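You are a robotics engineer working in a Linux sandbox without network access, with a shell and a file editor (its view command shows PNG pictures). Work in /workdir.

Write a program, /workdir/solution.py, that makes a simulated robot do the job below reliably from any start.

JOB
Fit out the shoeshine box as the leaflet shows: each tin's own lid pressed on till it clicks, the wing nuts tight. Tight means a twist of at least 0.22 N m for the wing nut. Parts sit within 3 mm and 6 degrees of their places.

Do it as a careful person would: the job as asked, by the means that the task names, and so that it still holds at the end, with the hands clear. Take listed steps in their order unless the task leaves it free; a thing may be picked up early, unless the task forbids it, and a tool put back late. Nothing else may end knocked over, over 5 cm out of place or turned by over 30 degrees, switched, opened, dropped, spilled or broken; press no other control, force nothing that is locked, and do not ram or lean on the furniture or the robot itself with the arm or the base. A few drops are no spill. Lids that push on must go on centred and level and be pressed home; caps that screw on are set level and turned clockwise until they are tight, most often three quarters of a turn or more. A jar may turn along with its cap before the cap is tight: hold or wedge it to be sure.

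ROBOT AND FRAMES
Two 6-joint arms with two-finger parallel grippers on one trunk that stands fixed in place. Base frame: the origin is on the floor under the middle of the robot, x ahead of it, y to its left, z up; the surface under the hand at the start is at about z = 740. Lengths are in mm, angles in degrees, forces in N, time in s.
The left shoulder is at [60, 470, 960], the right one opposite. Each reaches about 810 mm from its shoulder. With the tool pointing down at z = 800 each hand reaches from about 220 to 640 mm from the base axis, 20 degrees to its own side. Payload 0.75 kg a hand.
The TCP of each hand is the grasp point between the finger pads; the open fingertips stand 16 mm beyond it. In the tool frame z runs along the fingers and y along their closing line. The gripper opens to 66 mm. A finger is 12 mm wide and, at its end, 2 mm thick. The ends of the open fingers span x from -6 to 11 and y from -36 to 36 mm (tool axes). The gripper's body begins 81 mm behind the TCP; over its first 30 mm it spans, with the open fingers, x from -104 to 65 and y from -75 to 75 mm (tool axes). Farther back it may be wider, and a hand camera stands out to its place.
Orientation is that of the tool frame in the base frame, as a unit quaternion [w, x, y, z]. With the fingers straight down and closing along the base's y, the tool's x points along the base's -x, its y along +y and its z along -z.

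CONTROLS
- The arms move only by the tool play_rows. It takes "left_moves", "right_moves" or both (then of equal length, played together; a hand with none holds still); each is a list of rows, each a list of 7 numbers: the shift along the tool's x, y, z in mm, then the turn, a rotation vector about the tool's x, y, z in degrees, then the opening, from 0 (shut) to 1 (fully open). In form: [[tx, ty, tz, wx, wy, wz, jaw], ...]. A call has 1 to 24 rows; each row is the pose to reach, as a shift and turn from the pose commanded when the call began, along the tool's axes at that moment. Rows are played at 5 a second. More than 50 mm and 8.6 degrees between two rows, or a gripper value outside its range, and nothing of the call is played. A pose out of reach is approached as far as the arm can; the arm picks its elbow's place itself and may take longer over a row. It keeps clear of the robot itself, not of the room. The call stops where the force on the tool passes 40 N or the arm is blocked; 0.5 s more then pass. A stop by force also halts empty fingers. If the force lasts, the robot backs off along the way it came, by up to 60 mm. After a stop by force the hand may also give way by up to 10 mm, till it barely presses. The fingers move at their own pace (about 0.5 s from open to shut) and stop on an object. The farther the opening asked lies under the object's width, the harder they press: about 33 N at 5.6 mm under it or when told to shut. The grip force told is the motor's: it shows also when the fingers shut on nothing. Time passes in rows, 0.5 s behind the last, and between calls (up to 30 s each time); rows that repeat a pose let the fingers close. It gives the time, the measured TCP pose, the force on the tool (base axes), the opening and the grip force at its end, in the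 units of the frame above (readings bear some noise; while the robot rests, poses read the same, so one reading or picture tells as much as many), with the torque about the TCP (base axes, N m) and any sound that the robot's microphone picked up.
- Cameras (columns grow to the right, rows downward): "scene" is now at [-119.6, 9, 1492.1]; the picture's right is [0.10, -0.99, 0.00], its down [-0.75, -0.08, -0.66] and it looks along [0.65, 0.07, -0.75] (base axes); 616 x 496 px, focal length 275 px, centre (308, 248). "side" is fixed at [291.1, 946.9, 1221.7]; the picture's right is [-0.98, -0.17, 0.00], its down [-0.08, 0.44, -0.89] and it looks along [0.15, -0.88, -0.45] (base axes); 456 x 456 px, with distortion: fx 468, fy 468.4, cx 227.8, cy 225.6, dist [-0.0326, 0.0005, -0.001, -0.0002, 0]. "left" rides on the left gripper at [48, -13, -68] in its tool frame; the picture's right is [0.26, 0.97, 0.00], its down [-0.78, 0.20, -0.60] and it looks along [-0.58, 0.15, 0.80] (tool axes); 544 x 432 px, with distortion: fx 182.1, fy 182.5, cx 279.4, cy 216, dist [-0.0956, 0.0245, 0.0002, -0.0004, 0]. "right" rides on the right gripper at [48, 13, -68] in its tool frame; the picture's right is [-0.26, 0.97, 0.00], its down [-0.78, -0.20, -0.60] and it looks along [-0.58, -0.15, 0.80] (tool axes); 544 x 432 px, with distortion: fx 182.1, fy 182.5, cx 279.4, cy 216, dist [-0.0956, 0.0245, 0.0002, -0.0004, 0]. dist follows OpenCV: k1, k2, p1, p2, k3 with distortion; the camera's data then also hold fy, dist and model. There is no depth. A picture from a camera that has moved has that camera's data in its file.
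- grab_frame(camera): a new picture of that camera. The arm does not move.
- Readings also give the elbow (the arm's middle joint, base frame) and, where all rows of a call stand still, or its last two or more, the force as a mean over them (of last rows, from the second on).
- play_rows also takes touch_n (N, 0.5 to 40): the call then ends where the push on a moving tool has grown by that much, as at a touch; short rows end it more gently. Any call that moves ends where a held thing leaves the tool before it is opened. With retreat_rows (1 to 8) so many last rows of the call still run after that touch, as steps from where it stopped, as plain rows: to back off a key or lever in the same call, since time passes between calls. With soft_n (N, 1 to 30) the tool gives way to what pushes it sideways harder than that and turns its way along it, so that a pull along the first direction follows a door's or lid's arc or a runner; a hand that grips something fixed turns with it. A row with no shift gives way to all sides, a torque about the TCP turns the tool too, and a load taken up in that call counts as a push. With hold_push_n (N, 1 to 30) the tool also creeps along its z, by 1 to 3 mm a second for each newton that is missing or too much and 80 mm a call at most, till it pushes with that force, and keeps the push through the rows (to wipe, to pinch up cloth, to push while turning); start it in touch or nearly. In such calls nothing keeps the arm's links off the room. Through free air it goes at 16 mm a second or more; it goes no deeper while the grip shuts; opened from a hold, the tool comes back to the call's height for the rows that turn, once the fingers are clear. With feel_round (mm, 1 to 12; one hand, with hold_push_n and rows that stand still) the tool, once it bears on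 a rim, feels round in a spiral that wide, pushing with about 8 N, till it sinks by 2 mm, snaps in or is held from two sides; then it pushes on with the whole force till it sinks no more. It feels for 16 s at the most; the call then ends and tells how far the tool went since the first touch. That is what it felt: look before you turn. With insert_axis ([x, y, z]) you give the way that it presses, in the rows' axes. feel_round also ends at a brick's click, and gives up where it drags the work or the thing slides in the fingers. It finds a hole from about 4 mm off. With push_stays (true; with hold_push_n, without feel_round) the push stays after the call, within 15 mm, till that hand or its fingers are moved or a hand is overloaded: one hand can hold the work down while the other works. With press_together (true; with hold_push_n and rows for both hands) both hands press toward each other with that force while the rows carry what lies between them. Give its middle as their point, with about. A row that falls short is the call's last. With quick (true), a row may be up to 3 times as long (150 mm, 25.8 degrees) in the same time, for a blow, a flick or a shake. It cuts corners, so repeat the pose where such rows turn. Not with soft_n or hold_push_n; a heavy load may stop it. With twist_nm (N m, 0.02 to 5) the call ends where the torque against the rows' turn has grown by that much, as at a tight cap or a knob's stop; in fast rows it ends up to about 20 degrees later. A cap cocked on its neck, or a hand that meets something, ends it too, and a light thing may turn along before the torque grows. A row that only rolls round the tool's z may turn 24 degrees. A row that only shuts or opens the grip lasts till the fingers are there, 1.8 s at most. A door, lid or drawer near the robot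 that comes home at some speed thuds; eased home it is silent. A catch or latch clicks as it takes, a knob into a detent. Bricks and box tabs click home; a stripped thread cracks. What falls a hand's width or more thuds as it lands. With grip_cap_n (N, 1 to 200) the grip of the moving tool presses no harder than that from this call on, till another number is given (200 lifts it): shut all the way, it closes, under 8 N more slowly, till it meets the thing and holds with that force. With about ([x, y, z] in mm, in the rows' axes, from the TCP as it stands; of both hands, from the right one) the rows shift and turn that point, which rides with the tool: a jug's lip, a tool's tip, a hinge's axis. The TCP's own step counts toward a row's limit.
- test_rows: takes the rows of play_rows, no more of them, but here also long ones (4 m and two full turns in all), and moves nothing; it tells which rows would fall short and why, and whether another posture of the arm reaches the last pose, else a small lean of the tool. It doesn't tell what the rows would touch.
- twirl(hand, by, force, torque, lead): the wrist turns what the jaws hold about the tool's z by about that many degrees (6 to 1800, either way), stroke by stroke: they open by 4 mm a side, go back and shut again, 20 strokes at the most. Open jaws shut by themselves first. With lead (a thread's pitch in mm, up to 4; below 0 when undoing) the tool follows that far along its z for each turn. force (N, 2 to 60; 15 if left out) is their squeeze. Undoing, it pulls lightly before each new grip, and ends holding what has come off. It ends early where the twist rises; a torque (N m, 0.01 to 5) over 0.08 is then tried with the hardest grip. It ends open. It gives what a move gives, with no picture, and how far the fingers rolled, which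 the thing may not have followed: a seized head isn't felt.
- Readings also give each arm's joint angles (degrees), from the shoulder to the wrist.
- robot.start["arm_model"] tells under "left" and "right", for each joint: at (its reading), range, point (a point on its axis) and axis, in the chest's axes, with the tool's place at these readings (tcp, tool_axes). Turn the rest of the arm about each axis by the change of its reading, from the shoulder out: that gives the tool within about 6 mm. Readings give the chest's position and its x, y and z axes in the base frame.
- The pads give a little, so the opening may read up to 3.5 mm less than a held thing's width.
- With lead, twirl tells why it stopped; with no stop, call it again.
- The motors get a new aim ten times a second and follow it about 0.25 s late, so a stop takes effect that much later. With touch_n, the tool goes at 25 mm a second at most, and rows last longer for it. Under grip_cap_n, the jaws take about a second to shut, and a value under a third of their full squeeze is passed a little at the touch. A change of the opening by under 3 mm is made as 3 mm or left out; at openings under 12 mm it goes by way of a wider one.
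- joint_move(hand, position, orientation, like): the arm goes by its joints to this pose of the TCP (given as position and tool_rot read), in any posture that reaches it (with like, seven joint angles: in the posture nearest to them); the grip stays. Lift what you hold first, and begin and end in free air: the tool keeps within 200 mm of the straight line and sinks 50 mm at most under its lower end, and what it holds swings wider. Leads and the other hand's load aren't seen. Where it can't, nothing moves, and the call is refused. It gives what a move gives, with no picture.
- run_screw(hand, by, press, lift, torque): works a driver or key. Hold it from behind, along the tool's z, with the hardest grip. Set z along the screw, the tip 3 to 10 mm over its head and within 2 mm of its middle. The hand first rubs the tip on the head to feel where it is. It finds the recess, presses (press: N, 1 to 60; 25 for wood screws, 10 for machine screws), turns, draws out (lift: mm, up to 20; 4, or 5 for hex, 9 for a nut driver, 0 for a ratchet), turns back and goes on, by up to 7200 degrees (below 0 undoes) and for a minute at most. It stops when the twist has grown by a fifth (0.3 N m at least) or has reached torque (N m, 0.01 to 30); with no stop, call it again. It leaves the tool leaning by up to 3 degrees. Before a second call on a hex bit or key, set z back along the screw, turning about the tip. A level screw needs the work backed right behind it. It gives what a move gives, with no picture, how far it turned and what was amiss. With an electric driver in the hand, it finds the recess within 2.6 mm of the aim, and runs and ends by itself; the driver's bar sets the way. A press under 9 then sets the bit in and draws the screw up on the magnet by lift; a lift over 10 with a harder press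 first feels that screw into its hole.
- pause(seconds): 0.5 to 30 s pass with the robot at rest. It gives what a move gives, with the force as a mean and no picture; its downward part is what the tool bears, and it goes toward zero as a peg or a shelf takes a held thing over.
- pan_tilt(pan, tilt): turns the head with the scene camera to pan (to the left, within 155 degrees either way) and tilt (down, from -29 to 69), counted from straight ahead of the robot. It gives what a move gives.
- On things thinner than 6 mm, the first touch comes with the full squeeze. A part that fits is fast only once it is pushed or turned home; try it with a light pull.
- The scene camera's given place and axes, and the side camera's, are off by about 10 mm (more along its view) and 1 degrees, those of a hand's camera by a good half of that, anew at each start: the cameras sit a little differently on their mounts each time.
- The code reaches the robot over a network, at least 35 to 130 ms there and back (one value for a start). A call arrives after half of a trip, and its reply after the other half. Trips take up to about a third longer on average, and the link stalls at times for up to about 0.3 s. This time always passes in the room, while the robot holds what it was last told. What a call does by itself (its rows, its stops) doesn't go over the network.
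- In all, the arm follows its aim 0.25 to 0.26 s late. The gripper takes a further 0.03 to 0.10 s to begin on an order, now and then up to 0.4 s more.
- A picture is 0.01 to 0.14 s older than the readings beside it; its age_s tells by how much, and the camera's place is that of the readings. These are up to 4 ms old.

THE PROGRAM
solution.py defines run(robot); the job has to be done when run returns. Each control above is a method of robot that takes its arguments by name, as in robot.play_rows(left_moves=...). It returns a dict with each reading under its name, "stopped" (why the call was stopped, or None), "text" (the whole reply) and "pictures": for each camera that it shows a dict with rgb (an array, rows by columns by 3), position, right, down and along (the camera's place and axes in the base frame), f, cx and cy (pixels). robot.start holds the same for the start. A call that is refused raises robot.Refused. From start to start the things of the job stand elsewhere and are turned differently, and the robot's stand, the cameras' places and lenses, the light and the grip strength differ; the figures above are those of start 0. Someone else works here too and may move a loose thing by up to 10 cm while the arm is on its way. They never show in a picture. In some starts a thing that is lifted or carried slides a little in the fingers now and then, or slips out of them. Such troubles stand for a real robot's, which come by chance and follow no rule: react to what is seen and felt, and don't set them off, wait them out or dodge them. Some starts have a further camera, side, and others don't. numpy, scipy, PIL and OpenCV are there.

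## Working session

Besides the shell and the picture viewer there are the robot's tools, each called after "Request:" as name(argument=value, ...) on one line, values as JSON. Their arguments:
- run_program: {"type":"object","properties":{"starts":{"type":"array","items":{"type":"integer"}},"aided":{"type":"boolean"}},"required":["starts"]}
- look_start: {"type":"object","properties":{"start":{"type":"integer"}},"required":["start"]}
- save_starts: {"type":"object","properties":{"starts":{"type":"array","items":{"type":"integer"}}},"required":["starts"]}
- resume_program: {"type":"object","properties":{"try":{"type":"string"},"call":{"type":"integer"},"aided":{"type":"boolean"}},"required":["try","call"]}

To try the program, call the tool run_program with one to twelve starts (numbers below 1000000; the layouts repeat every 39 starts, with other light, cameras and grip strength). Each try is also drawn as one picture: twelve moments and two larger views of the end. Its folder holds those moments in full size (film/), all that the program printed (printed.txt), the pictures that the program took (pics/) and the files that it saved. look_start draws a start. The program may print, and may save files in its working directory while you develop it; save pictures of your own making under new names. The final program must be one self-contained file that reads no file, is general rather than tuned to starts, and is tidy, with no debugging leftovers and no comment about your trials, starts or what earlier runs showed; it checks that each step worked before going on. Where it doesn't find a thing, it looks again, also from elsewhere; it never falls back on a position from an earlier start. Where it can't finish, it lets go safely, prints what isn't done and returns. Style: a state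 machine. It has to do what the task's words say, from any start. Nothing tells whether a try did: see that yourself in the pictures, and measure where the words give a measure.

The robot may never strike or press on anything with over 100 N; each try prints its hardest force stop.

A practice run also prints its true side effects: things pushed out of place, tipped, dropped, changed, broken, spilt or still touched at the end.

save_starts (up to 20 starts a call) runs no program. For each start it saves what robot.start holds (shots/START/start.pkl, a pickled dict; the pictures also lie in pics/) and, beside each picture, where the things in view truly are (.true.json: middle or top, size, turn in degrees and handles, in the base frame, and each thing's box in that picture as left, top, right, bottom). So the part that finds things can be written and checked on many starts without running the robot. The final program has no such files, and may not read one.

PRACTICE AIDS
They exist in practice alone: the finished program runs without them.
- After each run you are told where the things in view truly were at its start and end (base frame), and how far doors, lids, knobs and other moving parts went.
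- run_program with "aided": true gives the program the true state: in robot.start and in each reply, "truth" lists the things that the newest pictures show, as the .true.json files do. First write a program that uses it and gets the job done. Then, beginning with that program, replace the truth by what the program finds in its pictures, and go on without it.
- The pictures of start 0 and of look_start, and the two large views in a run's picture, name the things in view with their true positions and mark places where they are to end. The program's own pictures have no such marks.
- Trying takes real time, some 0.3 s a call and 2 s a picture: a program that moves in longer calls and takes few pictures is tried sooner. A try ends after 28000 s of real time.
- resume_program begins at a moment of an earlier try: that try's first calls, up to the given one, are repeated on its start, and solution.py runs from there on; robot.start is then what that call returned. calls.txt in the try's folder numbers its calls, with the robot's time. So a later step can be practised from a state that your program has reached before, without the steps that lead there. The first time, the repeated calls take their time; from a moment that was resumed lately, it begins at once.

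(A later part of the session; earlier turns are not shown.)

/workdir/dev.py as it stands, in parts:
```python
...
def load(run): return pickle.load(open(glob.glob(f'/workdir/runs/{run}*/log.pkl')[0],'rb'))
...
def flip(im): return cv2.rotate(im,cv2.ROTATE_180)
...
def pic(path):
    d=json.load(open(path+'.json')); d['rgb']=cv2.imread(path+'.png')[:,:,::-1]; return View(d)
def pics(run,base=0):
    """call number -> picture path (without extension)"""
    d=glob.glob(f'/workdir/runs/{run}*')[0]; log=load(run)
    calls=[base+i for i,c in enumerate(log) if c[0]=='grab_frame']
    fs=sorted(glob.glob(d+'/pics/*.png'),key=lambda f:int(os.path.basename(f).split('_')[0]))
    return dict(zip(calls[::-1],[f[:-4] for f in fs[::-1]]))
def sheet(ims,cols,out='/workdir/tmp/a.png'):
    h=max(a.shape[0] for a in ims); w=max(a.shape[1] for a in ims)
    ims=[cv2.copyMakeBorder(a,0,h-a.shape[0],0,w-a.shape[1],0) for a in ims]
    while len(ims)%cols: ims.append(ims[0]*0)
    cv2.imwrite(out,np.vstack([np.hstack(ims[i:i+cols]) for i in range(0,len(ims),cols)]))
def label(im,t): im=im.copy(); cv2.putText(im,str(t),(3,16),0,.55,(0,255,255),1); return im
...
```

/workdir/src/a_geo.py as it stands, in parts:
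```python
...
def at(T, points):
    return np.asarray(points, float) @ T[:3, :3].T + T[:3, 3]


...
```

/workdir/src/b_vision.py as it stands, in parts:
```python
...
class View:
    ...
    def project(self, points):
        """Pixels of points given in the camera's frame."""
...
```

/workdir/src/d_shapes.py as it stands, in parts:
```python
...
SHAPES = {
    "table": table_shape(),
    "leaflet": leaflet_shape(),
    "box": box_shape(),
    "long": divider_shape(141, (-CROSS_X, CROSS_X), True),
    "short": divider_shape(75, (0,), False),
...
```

```bash
cd /workdir && cat src/g_find.py; sed -n 1,140p src/d_shapes.py; cat tmp/ov.py tmp/cl.py tmp/ed.py; ls runs | tail -8
```

```text
# ---------------------------------------------------------------- keeping track of the things

SURVEY = (((310, 420, 1000), -5, 5, 0), ((470, 370, 1000), -10, 30, 0),
          ((420, 170, 1000), -40, 25, 35), ((330, 90, 960), -55, 12, -15))
LANDMARKS = ("box", "bar", "leaflet")
RACK_SLOTS = [flat(0, y, 6) for y in (42, 0, -42)]
LEAST_VOTE = {"leaflet": 0.0, "long": 0.0, "short": 0.0, "bottle": 0.1, "tin": 0.08, "lid": 0.08}


def vantages(arm, variety=0.0):
    """Poses from which a hand sees its half of the table."""
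    s = -SIDE[arm.hand]
    return [pose(vec(x, s * y, z) + variety * RANDOM.uniform(-40, 40, 3) * vec(1, 1.5, 0.5),
                 leaning(s * heading + variety * RANDOM.uniform(-20, 20), lean) @ rz(-s * roll))
            for (x, y, z), heading, lean, roll in SURVEY]


class Finder:
    """Looks for things by their colours, and makes sure of them by their edges."""

    def __init__(self, cell):
        self.cell, self.table = cell, cell.add("table", "table")

    def room_for(self, thing, near=None):
        """A test of where a thing may stand: on the table, in no other thing, and close to near if given."""
        others = [t for t in self.cell.things if t.known and t not in (thing, self.table) and not t.parent
                  and {t.kind, thing.kind} != {"pad", "rest"}]
        margin = 0.4 * skin_of(thing.kind, thing.colour).width

        def allowed(spots):
            on = at(inv(self.table.T if self.table.known else flat(580, 0, TABLE_Z)), spots)
            free = (abs(on[:, 1]) < TABLE_HALF[1] - 15) & (on[:, 0] > 5 - TABLE_HALF[0]) & (on[:, 0] < 190)
            for other in others:
                on = at(inv(other.T), spots)[:, :2]
                if other.kind in ROUND_KINDS:
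                    free &= np.linalg.norm(on, axis=1) > other.shape.high[0] + margin
                else:
                    free &= ((on < other.shape.low[:2] - margin) | (on > other.shape.high[:2] + margin)).any(1)
            return free if near is None else free & (np.linalg.norm(spots[:, :2] - near[:2], axis=1) < 170)
        return allowed

    def edge_score(self, thing, T, views, deviations):
        """How well a thing at about T would lie on the edges in some views. Nothing is taken in."""
        thing.put(None, T, *deviations)
        fits = [fit for fit in (self.cell.measure(view, thing, take=False) for view in views) if fit]
        thing.local = None
        amounts = [min(fit.amount, 80) for fit in fits]
        return (sum(fit.score * amount for fit, amount in zip(fits, amounts)) + 0.55 * 20) / (sum(amounts) + 20)

    def candidates(self, thing, sights, near):
        """Poses where a thing may be, with their votes."""
        skin, rack = skin_of(thing.kind, thing.colour), self.cell.first("rack")
        if thing.kind in ("long", "short") and rack.known:
            dividers = [t for t in self.cell.things if t.kind in ("long", "short") and t.known]
            slots = [rack.T @ slot for slot in RACK_SLOTS]
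            slots = [T for T in slots if all(norm((T - t.T)[:3, 3]) > 20 for t in dividers)]
            return [(poll(sights, skin, np.r_[T[:3, 3], yaw_of(T)][None])[0], T) for T in slots]
        found = seek(sights, skin, self.room_for(thing, near), [TABLE_Z + 5 * (thing.kind == "pad")])
        return [(vote, T @ flat(0, 0, 0, yaw)) for vote, T in found for yaw in (0, 180)[:1 + (thing.kind == "box")]]

    def find(self, things, sights, near=None):
        """Look for things that may be taken for one another, the likeliest first. Gives those that were found."""
        views, rated, found = [sight.view for sight in sights], [], []
        for thing in {(t.kind, t.colour): t for t in things}.values():
            doubt = self.doubt(thing, len(views) == 1 and thing.kind in LANDMARKS)
            for vote, T in self.candidates(thing, sights, near):
                score = self.edge_score(thing, T, views, doubt)
                if vote > LEAST_VOTE.get(thing.kind, 0.15) and score > (0.42 if thing.kind == 'nut' else 0.52):
                    rated.append((vote + 2 * score, (thing.kind, thing.colour), T, doubt))
        for merit, looks, T, doubt in sorted(rated, key=lambda entry: -entry[0]):
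            thing = next((t for t in things if (t.kind, t.colour) == looks and not t.known), None)
            if thing and all(norm((T - t.T)[:2, 3]) > 30 for t in found):
                thing.put(None, T, *doubt)
                found.append(thing)
                for view in sorted(views, key=lambda view: norm((view.frame().T - T)[:3, 3])):
                    self.cell.measure(view, thing)
                for sight in sights:
                    sight.cover(thing.shape, inv(sight.eye) @ thing.T, 2.5)
        return found

    @staticmethod
    def doubt(thing, wide=False):
        """How far a thing may be from where its colours put it."""
        if thing.kind == "pad":
            return 6, 6, 5, 14, 5, 4
        shift, yaw = (20, 3) if wide else (3, 15) if thing.kind == "nut" else (3, 2)
        return shift, shift, FLAT, FLAT, FLAT, FLAT if thing.kind in ROUND_KINDS else yaw

    def sights(self, views):
        sights = [Sight(view, self.cell.screens(view)) for view in views]
        return [sight for sight in sights if sight.usable]

    def find_all(self, things, views, near=None):
        """Look for those things that are not known, in this order; tins and lids are told apart together."""
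        sights = self.sights(views) if not all(thing.known for thing in things) else []
        for thing in things if sights else []:
            kinds = ("tin", "lid") if thing.kind in ("tin", "lid") else (thing.kind,)
            while not thing.known and self.find([t for t in things if t.kind in kinds and not t.known], sights, near):
                pass

    def find_landmarks(self, view):
        """Find the large things and the table, and with them the head camera's place, till they all agree."""
        landmarks = [self.cell.first(kind) for kind in LANDMARKS]
        for least in (0.9, 0.9, 0.87, 0.84, 0.8, 0.7, 0):
            self.cell.head.forget()
            for thing in landmarks + [self.table]:
                thing.local = None
            self.find_all(landmarks[:2], [view])
            doubt = (14, 35, FLAT, FLAT, FLAT, 1)
            places = [flat(x, 0, TABLE_Z) for x in range(550, 720, 20)]
            self.table.put(None, max(places, key=lambda T: self.edge_score(self.table, T, [view], doubt)), *doubt)
            self.cell.measure(view, self.table)
            self.find_all(landmarks, [view])
            fits = [(t.known and self.cell.measure(view, t, take=False), t.kind) for t in landmarks + [self.table]]
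            if min(fit.score / USUAL_SCORE.get(kind, 0.75) if fit else 0 for fit, kind in fits) >= least:
                return

    def calibrate(self, view):
        """Learn an arm's errors and its camera's place from the fingers and the large things in its picture."""
        self.cell.measure_fingers(view)
        things = [t for t in map(self.cell.first, ("box", "bar", "table", "leaflet")) if t.known]
        for _ in range(2):
            things = [t for t in things if (fit := self.cell.measure(view, t)) and not fit.good]

    def confirm(self, thing, view):
        """Make sure of a loose thing that did not show well: look for it round its last place."""
        last, thing.local = thing.T, None
        self.find_all([thing], [view], last[:3, 3])
        return thing.known

    def refresh(self):
        """Look over the table from the head, and find anew whatever is no longer where it was."""
        view, box = self.cell.picture(), self.cell.first("box")
        loose = [t for t in self.cell.things if t.known and not t.parent and t.kind in GRASPS]
        sight = Sight(view, self.cell.screens(view, loose))
        fit = self.cell.measure(view, box, False, box.doubts) if box.known else None
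        if fit and fit.good and norm(unstep(inv(box.T) @ view.frame().T @ fit.T) * vec(1, 1, 0, 0, 0, 3)) > 5:
            self.cell.measure(view, box, doubts=box.doubts[1:])
        elif not (fit and fit.good):
            box.local = None
        for thing in loose:
            place = np.r_[thing.T[:3, 3], yaw_of(thing.T)][None]
            vote, share = sight.agreement(skin_of(thing.kind, thing.colour), place, 80)
            if share[0] > 0.4 and vote[0] < 0:
                fit = self.cell.measure(view, thing, take=False)
                if fit and not fit.good:
                    thing.local = None
        self.find_all([t for t in self.cell.things if t.local is None], [view])


# ---------------------------------------------------------------- the things and the gripper (mm)

TABLE_Z, TABLE_HALF = 740.0, vec(360, 625)
DECK_Z, POCKET_Z, WALL_Z, GABLE_Z, STUD_Z = 12.0, 5.0, 43.7, 121.7, 149.6
STUD_X, ROW_Y, POCKET_X, CROSS_X, DAUBER_X = 148.0, 39.0, 95.0, 47.0, 21.0
PEG_LENGTH, BAR_HEIGHT = 12.0, 16.0
ROUND_KINDS = ("tin", "lid", "bottle", "dauber")


def box_shape():
    """Origin under its middle, x along it, the tins' row and the label toward -y."""
    s = Shape()
    x_out, x_in, y_out, y_in, y_top, y_foot = 153.0, 143.15, 85.8, 76.1, 25.7, 75.8
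    s.outline([(-x_out, -y_out, 0), (x_out, -y_out, 0), (x_out, y_out, 0), (-x_out, y_out, 0)])
    s.outline([(-x_in, -y_in, DECK_Z), (x_in, -y_in, DECK_Z), (x_in, y_in, DECK_Z), (-x_in, y_in, DECK_Z)])
    s.solid(corners((-x_in, x_in), (-y_in, y_in), (0, POCKET_Z - 0.5)))
    for a in (-1, 1):
        s.solid(corners((-x_out, x_out), (a * y_out, a * y_in), (0, WALL_Z)))
        s.line((-x_out, a * y_out, WALL_Z), (x_out, a * y_out, WALL_Z))
        s.line((-x_in, a * y_in, WALL_Z), (x_in, a * y_in, WALL_Z))
        faces = (a * x_out, a * x_in)
        s.solid(np.vstack([corners(faces, (-y_foot, y_foot), (0, WALL_Z)), corners(faces, (-y_top, y_top), [GABLE_Z])]))
        s.outline(corners(faces, (-y_top, y_top), [GABLE_Z])[[0, 1, 3, 2]])
        s.cone(2.9, GABLE_Z, 2.9, STUD_Z, (a * STUD_X, 0))
        s.ring(2.9, STUD_Z, (a * STUD_X, 0))
        s.well(19.9, DECK_Z, POCKET_Z, (a * POCKET_X, ROW_Y))
        s.well(6.0, DECK_Z, POCKET_Z, (a * DAUBER_X, ROW_Y))
        for b in (-1, 1):
            s.line((a * x_out, b * y_out, 0), (a * x_out, b * y_out, WALL_Z))
            s.line((a * x_in, b * y_in, DECK_Z), (a * x_in, b * y_in, WALL_Z))
            s.line((a * x_out, b * y_out, WALL_Z), (a * x_out, b * y_foot, WALL_Z))
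            s.block((a * x_in, a * (x_in - 9)), (b * 2.5, b * 8.5), (DECK_Z, WALL_Z), foot=0)
            for x in faces:
                s.line((x, b * y_foot, WALL_Z), (x, b * y_top, GABLE_Z))
            for c in (-1, 1):
                s.block(a * CROSS_X + c * vec(2.5, 8.5), (b * y_in, b * (y_in - 6)), (DECK_Z, WALL_Z), foot=0)
    for x in (-POCKET_X, 0, POCKET_X):
        s.well(28.3, DECK_Z, POCKET_Z, (x, -ROW_Y))
    return s.done()


def divider_shape(half, notches, notches_up):
    s = Shape()
    whole, notched = (0, 36) if notches_up else (36, 0)
    cuts = [-half] + [x + side for x in notches for side in (-2.5, 2.5)] + [half]
    s.solid(corners((-half, half), (-2, 2), (whole, 18)))
    for xs in zip(cuts[::2], cuts[1::2]):
        s.solid(corners(xs, (-2, 2), (18, notched)))
    for y in (-2.05, 2.05):
        s.line((-half, y, whole), (half, y, whole))
        for a, b in zip(cuts[::2], cuts[1::2]):
            s.line((a + 2, y, notched), (b - 2, y, notched))
        for x in (-half, half):
            s.line((x, y, 0), (x, y, 36))
        for x in cuts[1:-1]:
            s.line((x, y, 18), (x, y, 18 + (notched - 18) * 0.85), spacing=5)
        for x in notches:
            s.line((x - 2.5, y, 18), (x + 2.5, y, 18))
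    for x in (-half, half):
        s.line((x, -2, 36), (x, 2, 36), 2)
    return s.done()


def tin_shape():
    s = Shape()
    s.cone(27.2, 0, 27.2, 22)
    s.ring(27.2, 0)
    s.ring(27.2, 13, weight=0.5)
    s.ring(27.0, 22)
    return s.done()


def lid_shape():
    s = Shape()
    s.cone(28.8, 0, 28.8, 10)
    s.ring(28.8, 0)
    s.ring(28.6, 10)
    s.ring(25.0, 10, weight=0.7)
    return s.done()


def bottle_shape():
    s = Shape()
    s.cone(19, 0, 19, 54)
    s.cone(19, 54, 13, 65)
    s.cone(14, 65, 13, 88)
    for radius, z, weight in ((18.5, 0, 0.5), (19, 12, 1), (19, 45, 1), (19, 54, 0.5), (14, 65, 1), (13, 88, 0.5)):
        s.ring(radius, z, weight=weight)
    return s.done()


def dauber_shape():
    s = Shape()
    s.cone(5.4, 0, 5.4, 57)
    s.cone(10.4, 57, 10.4, 68.3)
    s.cone(10.4, 68.3, 12.6, 84)
    for radius, z, weight in ((5.4, 0, 1), (10.4, 57, 0.5), (10.4, 68.3, 1), (12.6, 84, 1)):
        s.ring(radius, z, weight=weight)
    return s.done()


def nut_shape():
    s = Shape()
    s.cone(8.8, 0, 7.15, 11)
    s.ring(8.8, 0)
    s.ring(7.15, 11)
    s.ring(3.2, 11, weight=2)
    wing = [(8.4, 0.6), (14.2, 6.0), (18.0, 15.0), (15.1, 19.4), (9.6, 19.0), (6.5, 11.0)]
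    for a in (-1, 1):
        s.solid([(a * x, y, z) for x, z in wing for y in (-1.56, 1.56)])
        for y in (-1.56, 1.56):
            for (x0, z0), (x1, z1) in zip(wing, wing[1:]):
                s.line((a * x0, y, z0), (a * x1, y, z1), spacing=3)
    return s.done(5)


def plank_shape(half_length, half_width, height, holes):
    s = Shape()
    s.block((-half_length, half_length), (-half_width, half_width), (0, height))
    for x, radius in holes:
        s.ring(radius, height, (x, 0), 2)
    return s.done()


def rounded(half_length, half_width, radius, z):
    rim = circle(radius, z, count=16) @ rz(11.25).T
    return rim + np.sign(rim) * vec(half_length - radius, half_width - radius, 0)


def pad_shape():
    """Origin at the height of its pegs' ends."""
    s = Shape()
    s.solid(np.vstack([rounded(75, 28, 13, PEG_LENGTH), rounded(75, 28, 13, 21)]))
    s.solid(np.vstack([rounded(74, 27.3, 12, 21), rounded(74, 27.3, 12, 24.5)]))
    s.outline(rounded(75, 28, 13, PEG_LENGTH))
    s.outline(rounded(74, 27.3, 12, 24.5))
    for x in (-45, 45):
        s.cone(3.5, 0, 3.5, PEG_LENGTH, (x, 0))
from dev import *
# ov.py RUN "calls" cols scale [kinds] : red = prior, green = fit
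run=sys.argv[1]; calls=eval(sys.argv[2]); cols=int(sys.argv[3]); s=float(sys.argv[4]); kinds=sys.argv[5].split(',') if len(sys.argv)>5 else None
base,items=pickle.load(open(glob.glob(f'/workdir/runs/{run}*/items.pkl')[0],'rb')); P=pics(run,base); ims=[]
for c in calls:
    v=pic(P[c]); im=canvas(v,s); box=None
    for it in items:
        if it['call']!=c or kinds is None or it['kind'] not in kinds: continue
        sc=[(SHAPES[k],T,0.3) for k,T in it['others']]+([(fingers_shape(round(max(0,it['arm'][0]))),it['arm'][1],0.7)] if it['arm'] else [])
        if os.environ.get('PRIOR','1')=='1': draw(im,v,SHAPES[it['kind']],it['T0'],sc,(0,0,255))
        if it['T'] is not None: draw(im,v,SHAPES[it['kind']],it['T'],sc,(0,255,0))
        box=v.project(at(it['T0'],SHAPES[it['kind']].middle[None]))[0]
    w=int(os.environ.get('CROP',0))
    if w and box is not None:
        u,vv=(box*s).astype(int); h=int(w*s); im=np.pad(im,((h,h),(h,h),(0,0)))[max(vv,0):max(vv,0)+2*h,max(u,0):max(u,0)+2*h]
    if 'scene' not in P[c]: im=flip(im)
    ims.append(label(im,c))
sheet(ims,cols)
from dev import *
L=load(sys.argv[1]); base=int(sys.argv[4]) if len(sys.argv)>4 else 0
for i in range(int(sys.argv[2]),int(sys.argv[3])+1):
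    n,k,o=L[i-base]
    hs=[h for h in('left','right') if h+'_moves' in k]
    if not hs: print(i,n,k); continue
    for h in hs:
        r=np.array(k[h+'_moves']); print(i,h[0],len(r),r[-1],'pos',np.array(o[h+'_position']),'F',np.array(o[h+'_wrist_force']),'w',o[h+'_gripper_width'],'t%.1f'%o['clock'],{a:b for a,b in k.items() if 'moves' not in a and a!='insert_axis'} or '',(o['stopped'] or '')[:40],o.get('heard',''))
def sub(path, a, b):
    path='/workdir/src/'+path if '/' not in path else '/workdir/'+path
    s=open(path).read(); assert s.count(a)>=1, (path,a[:80]); open(path,'w').write(s.replace(a,b,1))
def cut(path, a, b, new):
    """replace from the start of a up to (not including) b"""
    path='/workdir/src/'+path if '/' not in path else '/workdir/'+path
    s=open(path).read(); i=s.index(a); j=s.index(b,i+1) if b else len(s); open(path,'w').write(s[:i]+new+s[j:])
026_start96
026_start98
026_start99
027_start36
028_start29
028_start36
028_start40
028_start45
```

```bash
cd /workdir && grep -n "verify\|CHECK\|PRESS" runs/028_start{36,29,40,45}/printed.txt | cut -c1-190 | grep -v "CHECK -> LOOK" | sed 's/runs.028_//; s/.printed.txt:[0-9]*//' | head -90
```

```text
start36:[75]   verify long 0.83/63 d (-0.1 0.0 -0.1 -0.1 0.0 -0.1)
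start36:== [56-75] t135 cpu1 INSERT -> CHECK (0.1 -0.1 0.2) true in box (-0.0 -1.0 12.0) tilt 0
start36:[107]   verify short 0.91/53 d (0.0 -0.4 0.2 0.2 -0.1 -0.0)
start36:== [87-107] t182 cpu1 INSERT -> CHECK (0.4 0.2 0.3) true in box (-48.0 0.0 12.0) tilt 0
start36:[132]   verify short 0.95/55 d (-0.0 0.2 0.1 -0.3 0.1 -0.0)
start36:== [118-132] t221 cpu1 INSERT -> CHECK (0.2 0.1 0.3) true in box (47.0 0.0 12.0) tilt 0
start36:[162]   verify tin 0.75/41 d (-0.7 -0.1 -0.6 0.1 -0.2 0.0)
start36:== [143-162] t269 cpu2 INSERT -> CHECK (0.7 -0.6 0.2) true in box (-95.0 -38.0 5.0) tilt 0
start36:[194]   verify tin 0.71/48 d (-0.1 0.2 -1.5 -0.3 0.9 -0.0)
start36:== [176-194] t316 cpu2 INSERT -> CHECK (0.2 -1.5 1.0) true in box (-1.0 -39.0 5.0) tilt 0
start36:[223]   verify tin 0.65/50 d (0.4 0.1 -0.4 0.5 0.5 0.0)
start36:== [206-223] t358 cpu2 INSERT -> CHECK (0.4 -0.4 0.7) true in box (94.0 -39.0 5.0) tilt 0
start36:[251]   verify lid 0.67/78 d (0.6 -0.8 -0.5 -0.2 0.3 -0.0)
start36:== [234-251] t396 cpu1 INSERT -> CHECK (1.0 -0.5 0.4) true in box (-95.0 -38.0 20.0) tilt 0
start36:== [251-251] t396 cpu0 CHECK -> PRESS 
start36:== [251-264] t412 cpu1 PRESS -> LOOK_OVER (402.3 98.8 758.5) true in box (-95.0 -38.0 19.0) tilt 0
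start36:[292]   verify lid 0.65/62W d (0.6 -0.1 -3.2 3.6 4.7 -0.0)
start36:== [275-292] t449 cpu1 INSERT -> CHECK (0.6 -3.2 5.9) true in box (-1.0 -39.0 20.0) tilt 0
start36:CHECK: the brown lid does not sit right
start36:== [292-292] t449 cpu0 CHECK -> RECOVER 
start29:[47]   verify long 0.81/92 d (-0.0 -0.3 0.1 -0.1 -0.1 -0.1)
start29:== [29-47] t85 cpu1 INSERT -> CHECK (0.3 0.1 0.1) true in box (0.0 0.0 12.0) tilt 0
start29:[77]   verify short 0.97/77 d (-0.0 -0.8 0.2 -1.6 -0.0 0.1)
start29:[108]   verify short 0.93/57 d (-0.2 0.3 0.4 0.1 0.0 0.0)
start29:== [90-108] t168 cpu1 INSERT -> CHECK (0.4 0.4 0.1) true in box (-47.0 0.6 12.0) tilt 0
start29:[138]   verify short 0.95/72 d (0.4 -0.8 0.1 -2.1 -0.1 0.1)
start29:== [120-138] t213 cpu1 INSERT -> CHECK (0.9 0.1 2.1) true in box (47.0 -1.6 12.0) tilt 0
start29:[166]   verify tin 0.69/42 d (-0.5 -0.2 -0.1 0.2 -0.4 0.0)
start29:== [150-166] t258 cpu2 INSERT -> CHECK (0.6 -0.1 0.5) true in box (-95.4 -38.7 5.0) tilt 0
start29:[196]   verify tin 0.73/47 d (-0.1 -0.2 -1.1 0.3 0.1 0.0)
start29:== [178-196] t298 cpu2 INSERT -> CHECK (0.2 -1.1 0.3) true in box (-0.4 -40.0 5.0) tilt 0
start29:[232]   verify tin 0.68/58 d (0.7 -0.5 -0.2 0.5 1.4 -0.0)
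start29:== [216-232] t355 cpu1 INSERT -> CHECK (0.9 -0.2 1.5) true in box (95.7 -39.4 5.0) tilt 0
start29:[256]   verify lid 0.80/78 d (0.8 0.1 -0.1 -0.5 0.6 -0.0)
start29:== [243-256] t391 cpu1 INSERT -> CHECK (0.8 -0.1 0.7) true in box (-95.4 -38.7 20.0) tilt 0
start29:== [256-256] t391 cpu0 CHECK -> PRESS 
start29:== [256-266] t404 cpu1 PRESS -> LOOK_OVER (404.6 152.5 759.0) true in box (-95.4 -39.7 19.0) tilt 0
start29:[294]   verify lid 0.72/77 d (0.2 0.8 -0.7 -0.4 0.2 -0.0)
start29:== [278-294] t439 cpu1 INSERT -> CHECK (0.8 -0.7 0.5) true in box (-0.4 -40.0 20.0) tilt 0
start29:== [294-294] t439 cpu0 CHECK -> PRESS 
start29:PRESS: row 1 steps farther than a row can; nothing moved
start29:== [294-302] t450 cpu1 PRESS -> RECOVER (0.8 -0.7 0.5) true in box (-0.4 -41.0 19.0) tilt 0
start29:== [306-306] t459 cpu0 PLAN -> CHECK 
start29:== [306-306] t459 cpu0 CHECK -> PRESS 
start29:PRESS: the brown lid does not click
start29:== [306-322] t482 cpu1 PRESS -> RECOVER (0.8 -0.7 0.5) true in box (-0.4 -40.0 19.0) tilt 0
start29:== [326-326] t490 cpu0 PLAN -> CHECK 
start29:== [326-326] t490 cpu0 CHECK -> PRESS 
start29:PRESS: the brown lid does not click
start29:== [326-338] t509 cpu1 PRESS -> RECOVER (0.7 -0.7 0.5) true in box (0.6 -39.0 19.0) tilt 0
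start29:== [342-342] t517 cpu0 PLAN -> CHECK 
start29:== [342-342] t517 cpu0 CHECK -> PRESS 
start29:PRESS: the brown lid does not click
start29:== [342-355] t538 cpu1 PRESS -> RECOVER (0.7 -0.7 0.5) true in box (1.3 -39.0 19.0) tilt 0
start29:== [360-360] t548 cpu0 PLAN -> CHECK 
start29:== [360-360] t548 cpu0 CHECK -> PRESS 
start29:PRESS: the brown lid does not click
start29:== [360-373] t568 cpu1 PRESS -> RECOVER (0.7 -0.7 0.5) true in box (-0.7 -40.0 19.0) tilt 0
start40:[123]   verify long 0.90/85 d (0.5 0.2 0.2 0.0 0.0 0.0)
start40:== [102-123] t198 cpu1 INSERT -> CHECK (0.6 0.2 0.0) true in box (-1.0 0.2 12.0) tilt 0
start40:[155]   verify short 0.90/72 d (0.2 -0.4 0.2 -0.0 0.0 -0.0)
start40:== [136-155] t242 cpu1 INSERT -> CHECK (0.5 0.2 0.0) true in box (-46.9 -0.1 12.0) tilt 0
start40:[184]   verify short 0.97/57 d (-0.1 -0.2 -0.1 -0.0 0.1 0.0)
start40:== [166-184] t284 cpu1 INSERT -> CHECK (0.3 -0.1 0.1) true in box (46.9 0.1 12.0) tilt 0
start40:[215]   verify tin 0.73/51 d (0.6 0.3 -0.3 -0.3 0.9 0.0)
start40:== [199-215] t329 cpu1 INSERT -> CHECK (0.7 -0.3 0.9) true in box (-95.9 -37.4 5.0) tilt 0
start40:[244]   verify tin 0.73/46 d (0.4 0.2 -1.1 0.2 0.4 0.0)
start40:== [227-244] t363 cpu1 INSERT -> CHECK (0.4 -1.1 0.5) true in box (-0.4 -38.6 5.0) tilt 0
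start40:[266]   verify tin 0.74/50 d (0.0 0.3 -1.0 0.0 0.7 0.0)
start40:== [255-266] t395 cpu1 INSERT -> CHECK (0.3 -1.0 0.7) true in box (94.3 -38.7 5.0) tilt 0
start40:[294]   verify lid 0.86/45W d (3.9 -0.0 -2.7 -2.1 0.2 0.0)
start40:== [277-294] t434 cpu1 INSERT -> CHECK (3.9 -2.7 2.1) true in box (-95.9 -37.4 20.0) tilt 0
start40:CHECK: the black lid does not sit right
start40:== [294-294] t434 cpu0 CHECK -> RECOVER 
start45:[50]   verify long 0.91/60 d (-0.4 -0.0 -0.1 -0.0 -0.4 -0.1)
start45:== [30-50] t90 cpu1 INSERT -> CHECK (0.4 -0.1 0.4) true in box (-1.0 0.0 12.0) tilt 0
start45:[79]   verify short 0.93/42 d (0.0 -0.4 0.2 0.2 -0.0 -0.0)
start45:== [61-79] t133 cpu1 INSERT -> CHECK (0.4 0.2 0.2) true in box (47.0 0.0 12.0) tilt 0
start45:[111]   verify short 0.95/47 d (-0.0 -0.2 0.1 -0.0 -0.0 -0.0)
start45:== [92-111] t177 cpu1 INSERT -> CHECK (0.2 0.1 0.0) true in box (-47.0 0.0 12.0) tilt 0
start45:[161]   verify tin 0.77/40 d (0.0 1.2 -0.1 -0.6 -0.1 -0.0)
start45:== [144-161] t266 cpu1 INSERT -> CHECK (1.2 -0.1 0.6) true in box (-95.0 -38.0 5.0) tilt 0
start45:[190]   verify tin 0.81/39W d (1.3 -0.1 -4.0 -1.7 0.6 0.0)
start45:== [174-190] t305 cpu1 INSERT -> CHECK (1.3 -4.0 1.8) true in box (0.0 -39.0 5.0) tilt 0
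start45:[220]   verify tin 0.92/38W d (-0.9 -1.3 -7.9 -4.8 -0.4 -0.0)
start45:== [202-220] t357 cpu1 INSERT -> CHECK (1.5 -7.9 4.8) true in box (96.0 -40.0 5.0) tilt 0
start45:[275]   verify lid 0.66/72W d (-0.4 2.1 0.6 -8.3 -0.1 -0.0)
start45:== [259-275] t450 cpu1 INSERT -> CHECK (2.2 0.6 8.3) true in box (-91.0 -40.0 16.0) tilt 13
start45:CHECK: the black lid does not sit right
start45:== [275-275] t450 cpu0 CHECK -> RECOVER 
```

```bash
cd /workdir && sed -n '/^== \[2[2-5].*PLAN -> APPROACH/,$p' runs/028_start45/printed.txt | cut -c1-170 | sed -n 1,50p; ./py tmp/cl.py 028_start45 259 275; CROP=80 ./py tmp/ov.py 028_start45 "[262,264,266,275]" 4 2.4 lid
```

```text
== [223-223] t364 cpu5 PLAN -> APPROACH black lid at (419.0 323.9 740.0) -> (274.7 -9.9 756.0) left cost 0.0 lean 0 drop 0
[225]   look lid 0.30/74 d (0.0 0.0 0.0 0.0 0.0 0.0)  w66.0
[225]   refind [('black lid', '(403.4 358.1)')]
APPROACH: the black lid lies otherwise than planned for
== [223-225] t373 cpu0 APPROACH -> RECOVER 
== [225-227] t376 cpu0 RECOVER -> LOOK_OVER 
== [227-229] t380 cpu0 LOOK_OVER -> PLAN 
== [229-229] t380 cpu5 PLAN -> APPROACH black lid at (403.4 358.1 740.0) -> (274.5 19.4 756.0) left cost 0.0 lean 0 drop 0
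[231]   look lid 0.85/74W d (-5.2 12.3 -0.0 -0.0 0.0 -0.0)  w66.0
== [229-231] t388 cpu0 APPROACH -> PICK 
[233]   look lid 0.87/74 d (0.2 -0.0 -0.0 0.0 -0.0 0.0)  w66.0
[237]   look lid 0.88/70 d (-0.3 0.1 0.4 -0.0 -0.5 0.0)  w56.5
== [231-237] t395 cpu0 PICK -> SET_DOWN 
[239]   look box 0.91/92 bar 0.93/95 lid 0.87/70 d (0.0 0.1 -0.0 -0.0 -0.1 -0.0)  w56.5
[241]   look lid 0.86/70 d (0.0 0.0 -0.1 0.1 -0.1 0.0)  w56.5
[246]   look lid 0.73/60 d (0.0 0.3 -0.0 -0.0 0.0 0.0)  w66.0
== [237-246] t407 cpu0 SET_DOWN -> LOOK_OVER (276.3 19.0 756.0) true [278.0, 20.0, 761.0] yaw 114.0 tilt 0
== [246-249] t414 cpu0 LOOK_OVER -> PLAN 
== [249-249] t414 cpu3 PLAN -> APPROACH black lid at (276.3 19.0 756.0) -> box right cost 5.9 lean 25 drop 12
[252]   look box 0.84/59 bar 0.75/66 lid 0.60/63 d (-1.4 -0.2 -0.0 -0.0 -0.0 0.0)  w65.5
== [249-252] t423 cpu0 APPROACH -> PICK 
[254]   look lid 0.73/63 d (-0.6 0.1 -0.0 -0.0 -0.0 -0.0)  w65.5
[259]   look lid 0.79/73 d (0.8 -0.6 0.7 -0.2 -0.8 0.0)  w56.8
== [252-259] t430 cpu0 PICK -> INSERT 
[262]   look box 0.81/159 lid 0.74/73 d (0.2 0.0 -0.2 0.0 0.1 0.0) seat (0.5 0.6 44.4) tilt 0.3 w56.8
[264]   look box 0.79/169 lid 0.75/73 d (0.4 -0.1 0.2 0.3 2.1 0.0) seat (-1.4 1.2 18.8) tilt 2.2 w56.8
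[266]   look box 0.83/147 lid 0.76/73 d (0.1 -0.0 -0.1 0.2 -0.0 0.0) seat (0.9 0.1 11.8) tilt 0.6 w56.8
[275]   look box 0.80/198 d (-0.2 0.2 -0.0 -0.0 -0.0 -0.1)  w60.7
[275]   verify lid 0.66/72W d (-0.4 2.1 0.6 -8.3 -0.1 -0.0)
== [259-275] t450 cpu1 INSERT -> CHECK (2.2 0.6 8.3) true in box (-91.0 -40.0 16.0) tilt 13
CHECK: the black lid does not sit right
== [275-275] t450 cpu0 CHECK -> RECOVER 
== [275-277] t453 cpu0 RECOVER -> LOOK_OVER 
== [277-280] t459 cpu0 LOOK_OVER -> PLAN 
PLAN: there is no way to bring the black lid
== [280-280] t459 cpu6 PLAN -> RECOVER 
== [280-280] t459 cpu0 RECOVER -> LOOK_OVER 
== [280-281] t459 cpu0 LOOK_OVER -> PLAN 
PLAN: there is no way to bring the black lid
== [281-281] t459 cpu7 PLAN -> RECOVER 
== [281-281] t459 cpu0 RECOVER -> LOOK_OVER 
== [281-282] t459 cpu0 LOOK_OVER -> PLAN 
PLAN: there is no way to bring the black lid
== [282-282] t459 cpu6 PLAN -> RECOVER 
== [282-282] t459 cpu0 RECOVER -> LOOK_OVER 
== [282-283] t459 cpu0 LOOK_OVER -> PLAN 
== [283-283] t459 cpu0 PLAN -> FINISH 
not done: black lid
not done: brown lid
not done: neutral lid
259 grab_frame {'camera': 'right'}
260 r 24 [  76.68 -170.1   -59.98   35.83   11.49   91.76    0.  ] pos [449.5 -53.7 844.4] F [-7.4 -8.8  0.6] w 56.8 t435.6   
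261 r 9 [-49.96 -42.68  39.47   8.63 -10.35  35.76   0.  ] pos [505.8 -99.9 826.5] F [2.6 2.2 2.1] w 56.8 t438.1   
262 grab_frame {'camera': 'right'}
263 r 5 [10.62 -1.24 22.29  0.24 -0.02 -0.13  0.  ] pos [ 504.9 -101.5  800.1] F [-3.1 -3.6  1.8] w 56.8 t439.9   
264 grab_frame {'camera': 'right'}
265 r 2 [ 6.82  1.32  5.01 -0.35 -2.03 -0.27  0.  ] pos [505.3 -98.2 793.7] F [-1.9 -1.9  2.7] w 56.8 t441.4   
266 grab_frame {'camera': 'right'}
267 r 1 [-1.29  1.65 -0.88  0.1  -0.16 -0.13  0.  ] pos [505.9 -99.6 792.4] F [-7.8 -9.7  2.2] w 56.8 t442.3   
268 r 1 [-1.29 -0.1   0.84  0.12  0.28  0.33  0.  ] pos [506.1 -99.4 792. ] F [-0.9 -1.7  2.3] w 56.8 t443.1   
269 r 1 [ -4.95   3.88 -14.11  -1.51  -0.13   0.45   0.  ] pos [506.1 -99.4 792.3] F [ 9.5 11.7 -4.2] w 56.8 t443.9   
270 r 1 [ 0.86 -0.2   0.    0.05  0.26 -0.2   0.  ] pos [505.8 -99.1 792.6] F [11.6 11.  -3.5] w 56.8 t444.7   
271 r 1 [ 7.03 -3.99 13.34  1.34 -0.06 -0.56  0.  ] pos [506.3 -97.8 791.7] F [ -8.4 -10.3   2.3] w 56.8 t445.5   
272 r 1 [-0.45  0.4  -0.66 -0.02 -0.02 -0.2   0.  ] pos [506.4 -97.7 791.6] F [-6.3 -8.6  1.7] w 56.8 t446.4   
273 r 1 [-0.19  0.3  -0.31 -0.04 -0.01  0.02  0.92] pos [506.3 -96.9 792.3] F [-4.7 -6.1  1.4] w 60.7 t447.7   
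274 r 6 [-30.89   7.76 -54.92  -1.36  -0.22   1.09   0.92] pos [506.6 -96.9 836.8] F [ 0.5  1.3 -5.5] w 60.7 t449.5   
275 grab_frame {'camera': 'right'}
```

View /workdir/tmp/a.png

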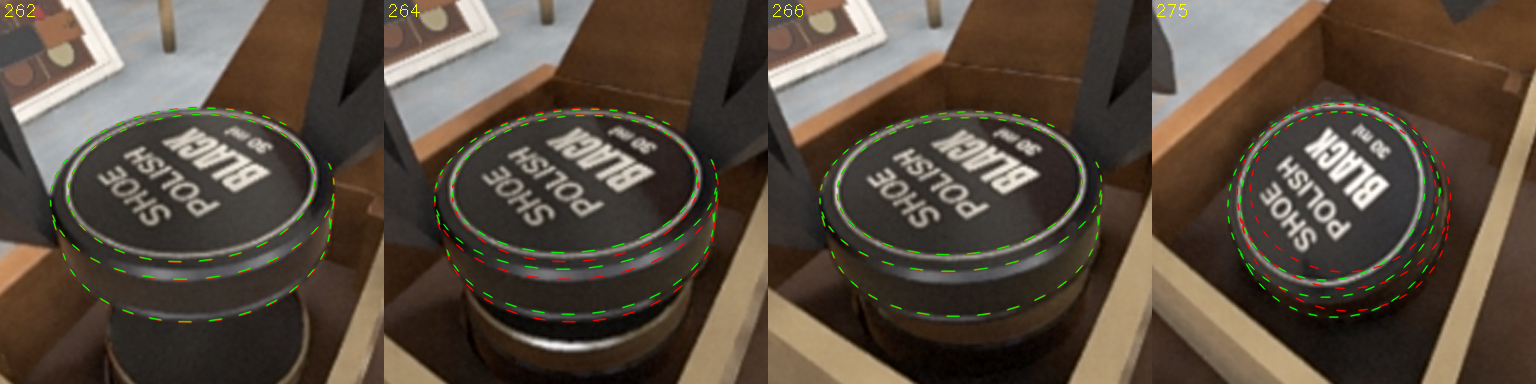

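```bash
cd /workdir && grep -n "PICK -> INSERT\|look lid" runs/028_start29/printed.txt | tail -12 | cut -c1-150; sed -n '/^def refine/,/^def /p' dev.py; cat shots/0/pics/*scene*.true.json | head -c 1500
```

```text
38:== [83-90] t151 cpu0 PICK -> INSERT 
53:== [113-120] t188 cpu0 PICK -> INSERT 
68:== [143-150] t236 cpu0 PICK -> INSERT 
83:== [171-178] t277 cpu0 PICK -> INSERT 
105:== [209-216] t337 cpu0 PICK -> INSERT 
115:[237]   look lid 0.88/78 d (-0.3 0.2 0.0 0.0 -0.0 -0.0)  w66.0
117:[239]   look lid 0.83/77 d (-0.1 -0.0 0.0 0.0 -0.0 -0.0)  w66.0
118:[243]   look lid 0.85/74 d (-0.2 0.4 0.1 0.0 -0.4 -0.0)  w56.9
119:== [237-243] t376 cpu0 PICK -> INSERT 
134:[272]   look lid 0.86/77 d (0.2 0.1 -0.0 0.0 -0.0 -0.0)  w65.5
135:[278]   look lid 0.77/75 d (-0.1 1.0 0.2 0.3 -0.0 0.0)  w56.8
136:== [270-278] t423 cpu0 PICK -> INSERT 
def refine(build,P,free,items,iters=6,verbose=True,blurs=(1.5,1.2,1.0,0.8,0.7,0.7)):
    """items: list of dict(view,T,screens[,spread]); refines params P[free] and poses jointly"""
    for it in range(iters):
        cache={}
        def shapes(kw):
            key=tuple(kw.items())
            if key not in cache: cache[key]=(build(**P,**kw),[build(**{**P,n:P[n]+0.003},**kw) for n in free])
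            return cache[key]
        n=len(free); H=np.eye(n)/3.0**2; g=np.zeros(n); keep=[]; tot=0; cnt=0
        for I in items:
            v,T=I['view'],I['T']; shape,alt=shapes(I.get('kw',{}))
            rows,idx=seen_pieces(v,shape,T,I.get('screens',()))
            if len(rows)<6: keep.append(None); continue
            e=Edges(v,rows,T,4); eye=inv(T)[:3,3]
            base=shape.pieces(eye)[0]
            Jp=[]
            for a in alt:
                r2=a.pieces(eye)[0] if len(a.cones) else a.rows
                Jp.append(((r2[idx,:3]-rows[:,:3])/0.003*e.slopes).sum(1) if len(r2)==len(base) else np.zeros(len(rows)))
            Jp=np.array(Jp).T.reshape(len(rows),n)
            off,tr=e.nearest(np.zeros(6),blurs[min(it,len(blurs)-1)]); w=tr*e.weights/0.7**2
            A=(e.jacobian*w[:,None]).T@e.jacobian+np.linalg.inv(I.get('spread',np.eye(6)*25)); B=(e.jacobian*w[:,None]).T@Jp; b=(e.jacobian*w[:,None]).T@off
            if 'T0' in I: b=b-np.linalg.inv(I['spread'])@unstep(inv(I['T0'])@T)
            Ai=np.linalg.inv(A); H+=(Jp*w[:,None]).T@Jp-B.T@Ai@B; g+=(Jp*w[:,None]).T@off-B.T@Ai@b; keep.append((Ai,B,b))
            tot+=tr@e.weights; cnt+=e.weights.sum()
        d=np.linalg.solve(H,g)*1.3
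        for k,nm in enumerate(free): P[nm]+=d[k]
        for I,K in zip(items,keep):
            if K: I['T']=I['T']@step(K[0]@(K[2]-K[1]@d))
    sd=np.sqrt(np.diag(np.linalg.inv(H)))
    if verbose: print('score %.3f'%(tot/cnt),' '.join(f'{n}={P[n]:.2f}({s:.2f})' for n,s in zip(free,sd)))
    return P
def pic(path):
{"time_s": 0.0, "things": [{"name": "shoeshine box", "centre": [513.0, -46.0, 815.0], "size": [306.0, 172.0, 150.0], "yaw": -88.0, "tilt": 0, "foot_top_z": [740.0, 890.0], "box": [290, 220, 387, 275]}, {"name": "long divider", "centre": [472.0, -276.0, 764.0], "size": [282.0, 4.0, 36.0], "yaw": 15.0, "tilt": 0, "foot_top_z": [746.0, 782.0], "box": [388, 231, 424, 304]}, {"name": "short divider", "centre": [482.0, -317.0, 764.0], "size": [150.0, 4.0, 36.0], "yaw": 15.0, "tilt": 0, "foot_top_z": [746.0, 782.0], "box": [405, 243, 428, 284]}, {"name": "short divider", "centre": [493.0, -358.0, 764.0], "size": [150.0, 4.0, 36.0], "yaw": 15.0, "tilt": 0, "foot_top_z": [746.0, 782.0], "box": [416, 242, 440, 283]}, {"name": "small black polish tin", "centre": [451.0, 471.0, 751.0], "size": [55.0, 55.0, 22.0], "yaw": -126.0, "tilt": 0, "foot_top_z": [740.0, 762.0], "box": [178, 244, 196, 259]}, {"name": "small brown polish tin", "centre": [297.0, 475.0, 751.0], "size": [55.0, 55.0, 22.0], "yaw": 114.0, "tilt": 0, "foot_top_z": [740.0, 762.0], "box": [157, 280, 177, 298]}, {"name": "small neutral polish tin", "centre": [361.0, 353.0, 751.0], "size": [55.0, 55.0, 22.0], "yaw": -101.0, "tilt": 0, "foot_top_z": [740.0, 762.0], "box": [202, 267, 221, 284]}, {"name": "blue-capped bottle", "centre": [574.0, 324.0, 784.0], "size": [38.0, 38.0, 89.0], "yaw": -12.0, "tilt": 0, "foot_top_z": [740.0, 829.0], "box": [230, 213, 243, 235]}, {"name": "red-capped bottle", "centre": [484.0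, 281.0, 784.
```

```bash
cd /workdir && cat > tmp/lz.py <<'E'
from dev import *
ims=[]
for run,c,kind in (('028_start29',239,'lid'),('028_start29',278,'lid'),('028_start29',243,'lid'),('028_start45',259,'lid'),('028_start29',150,'tin'),('028_start29',178,'tin'),('028_start29',216,'tin'),('028_start29',232,'tin')):
    base,items=pickle.load(open(f'/workdir/runs/{run}/items.pkl','rb')); v=pic(pics(run,base)[c])
    it=[i for i in items if i['call']==c and i['kind']==kind][-1]
    u=v.project(at(it['T'],SHAPES[kind].middle[None]))[0].astype(int); h=68 if c!=232 else 48
    im=v.rgb[max(u[1]-h,0):u[1]+h,u[0]-h:u[0]+h].astype(np.uint8)[...,::-1]
    im=cv2.resize(im,(400,400),interpolation=cv2.INTER_CUBIC); im=(255*(im/255.)**0.7).astype(np.uint8)
    ims.append(label(flip(im),c))
sheet(ims,4)
E
./py tmp/lz.py
```

```text
(no output)
```

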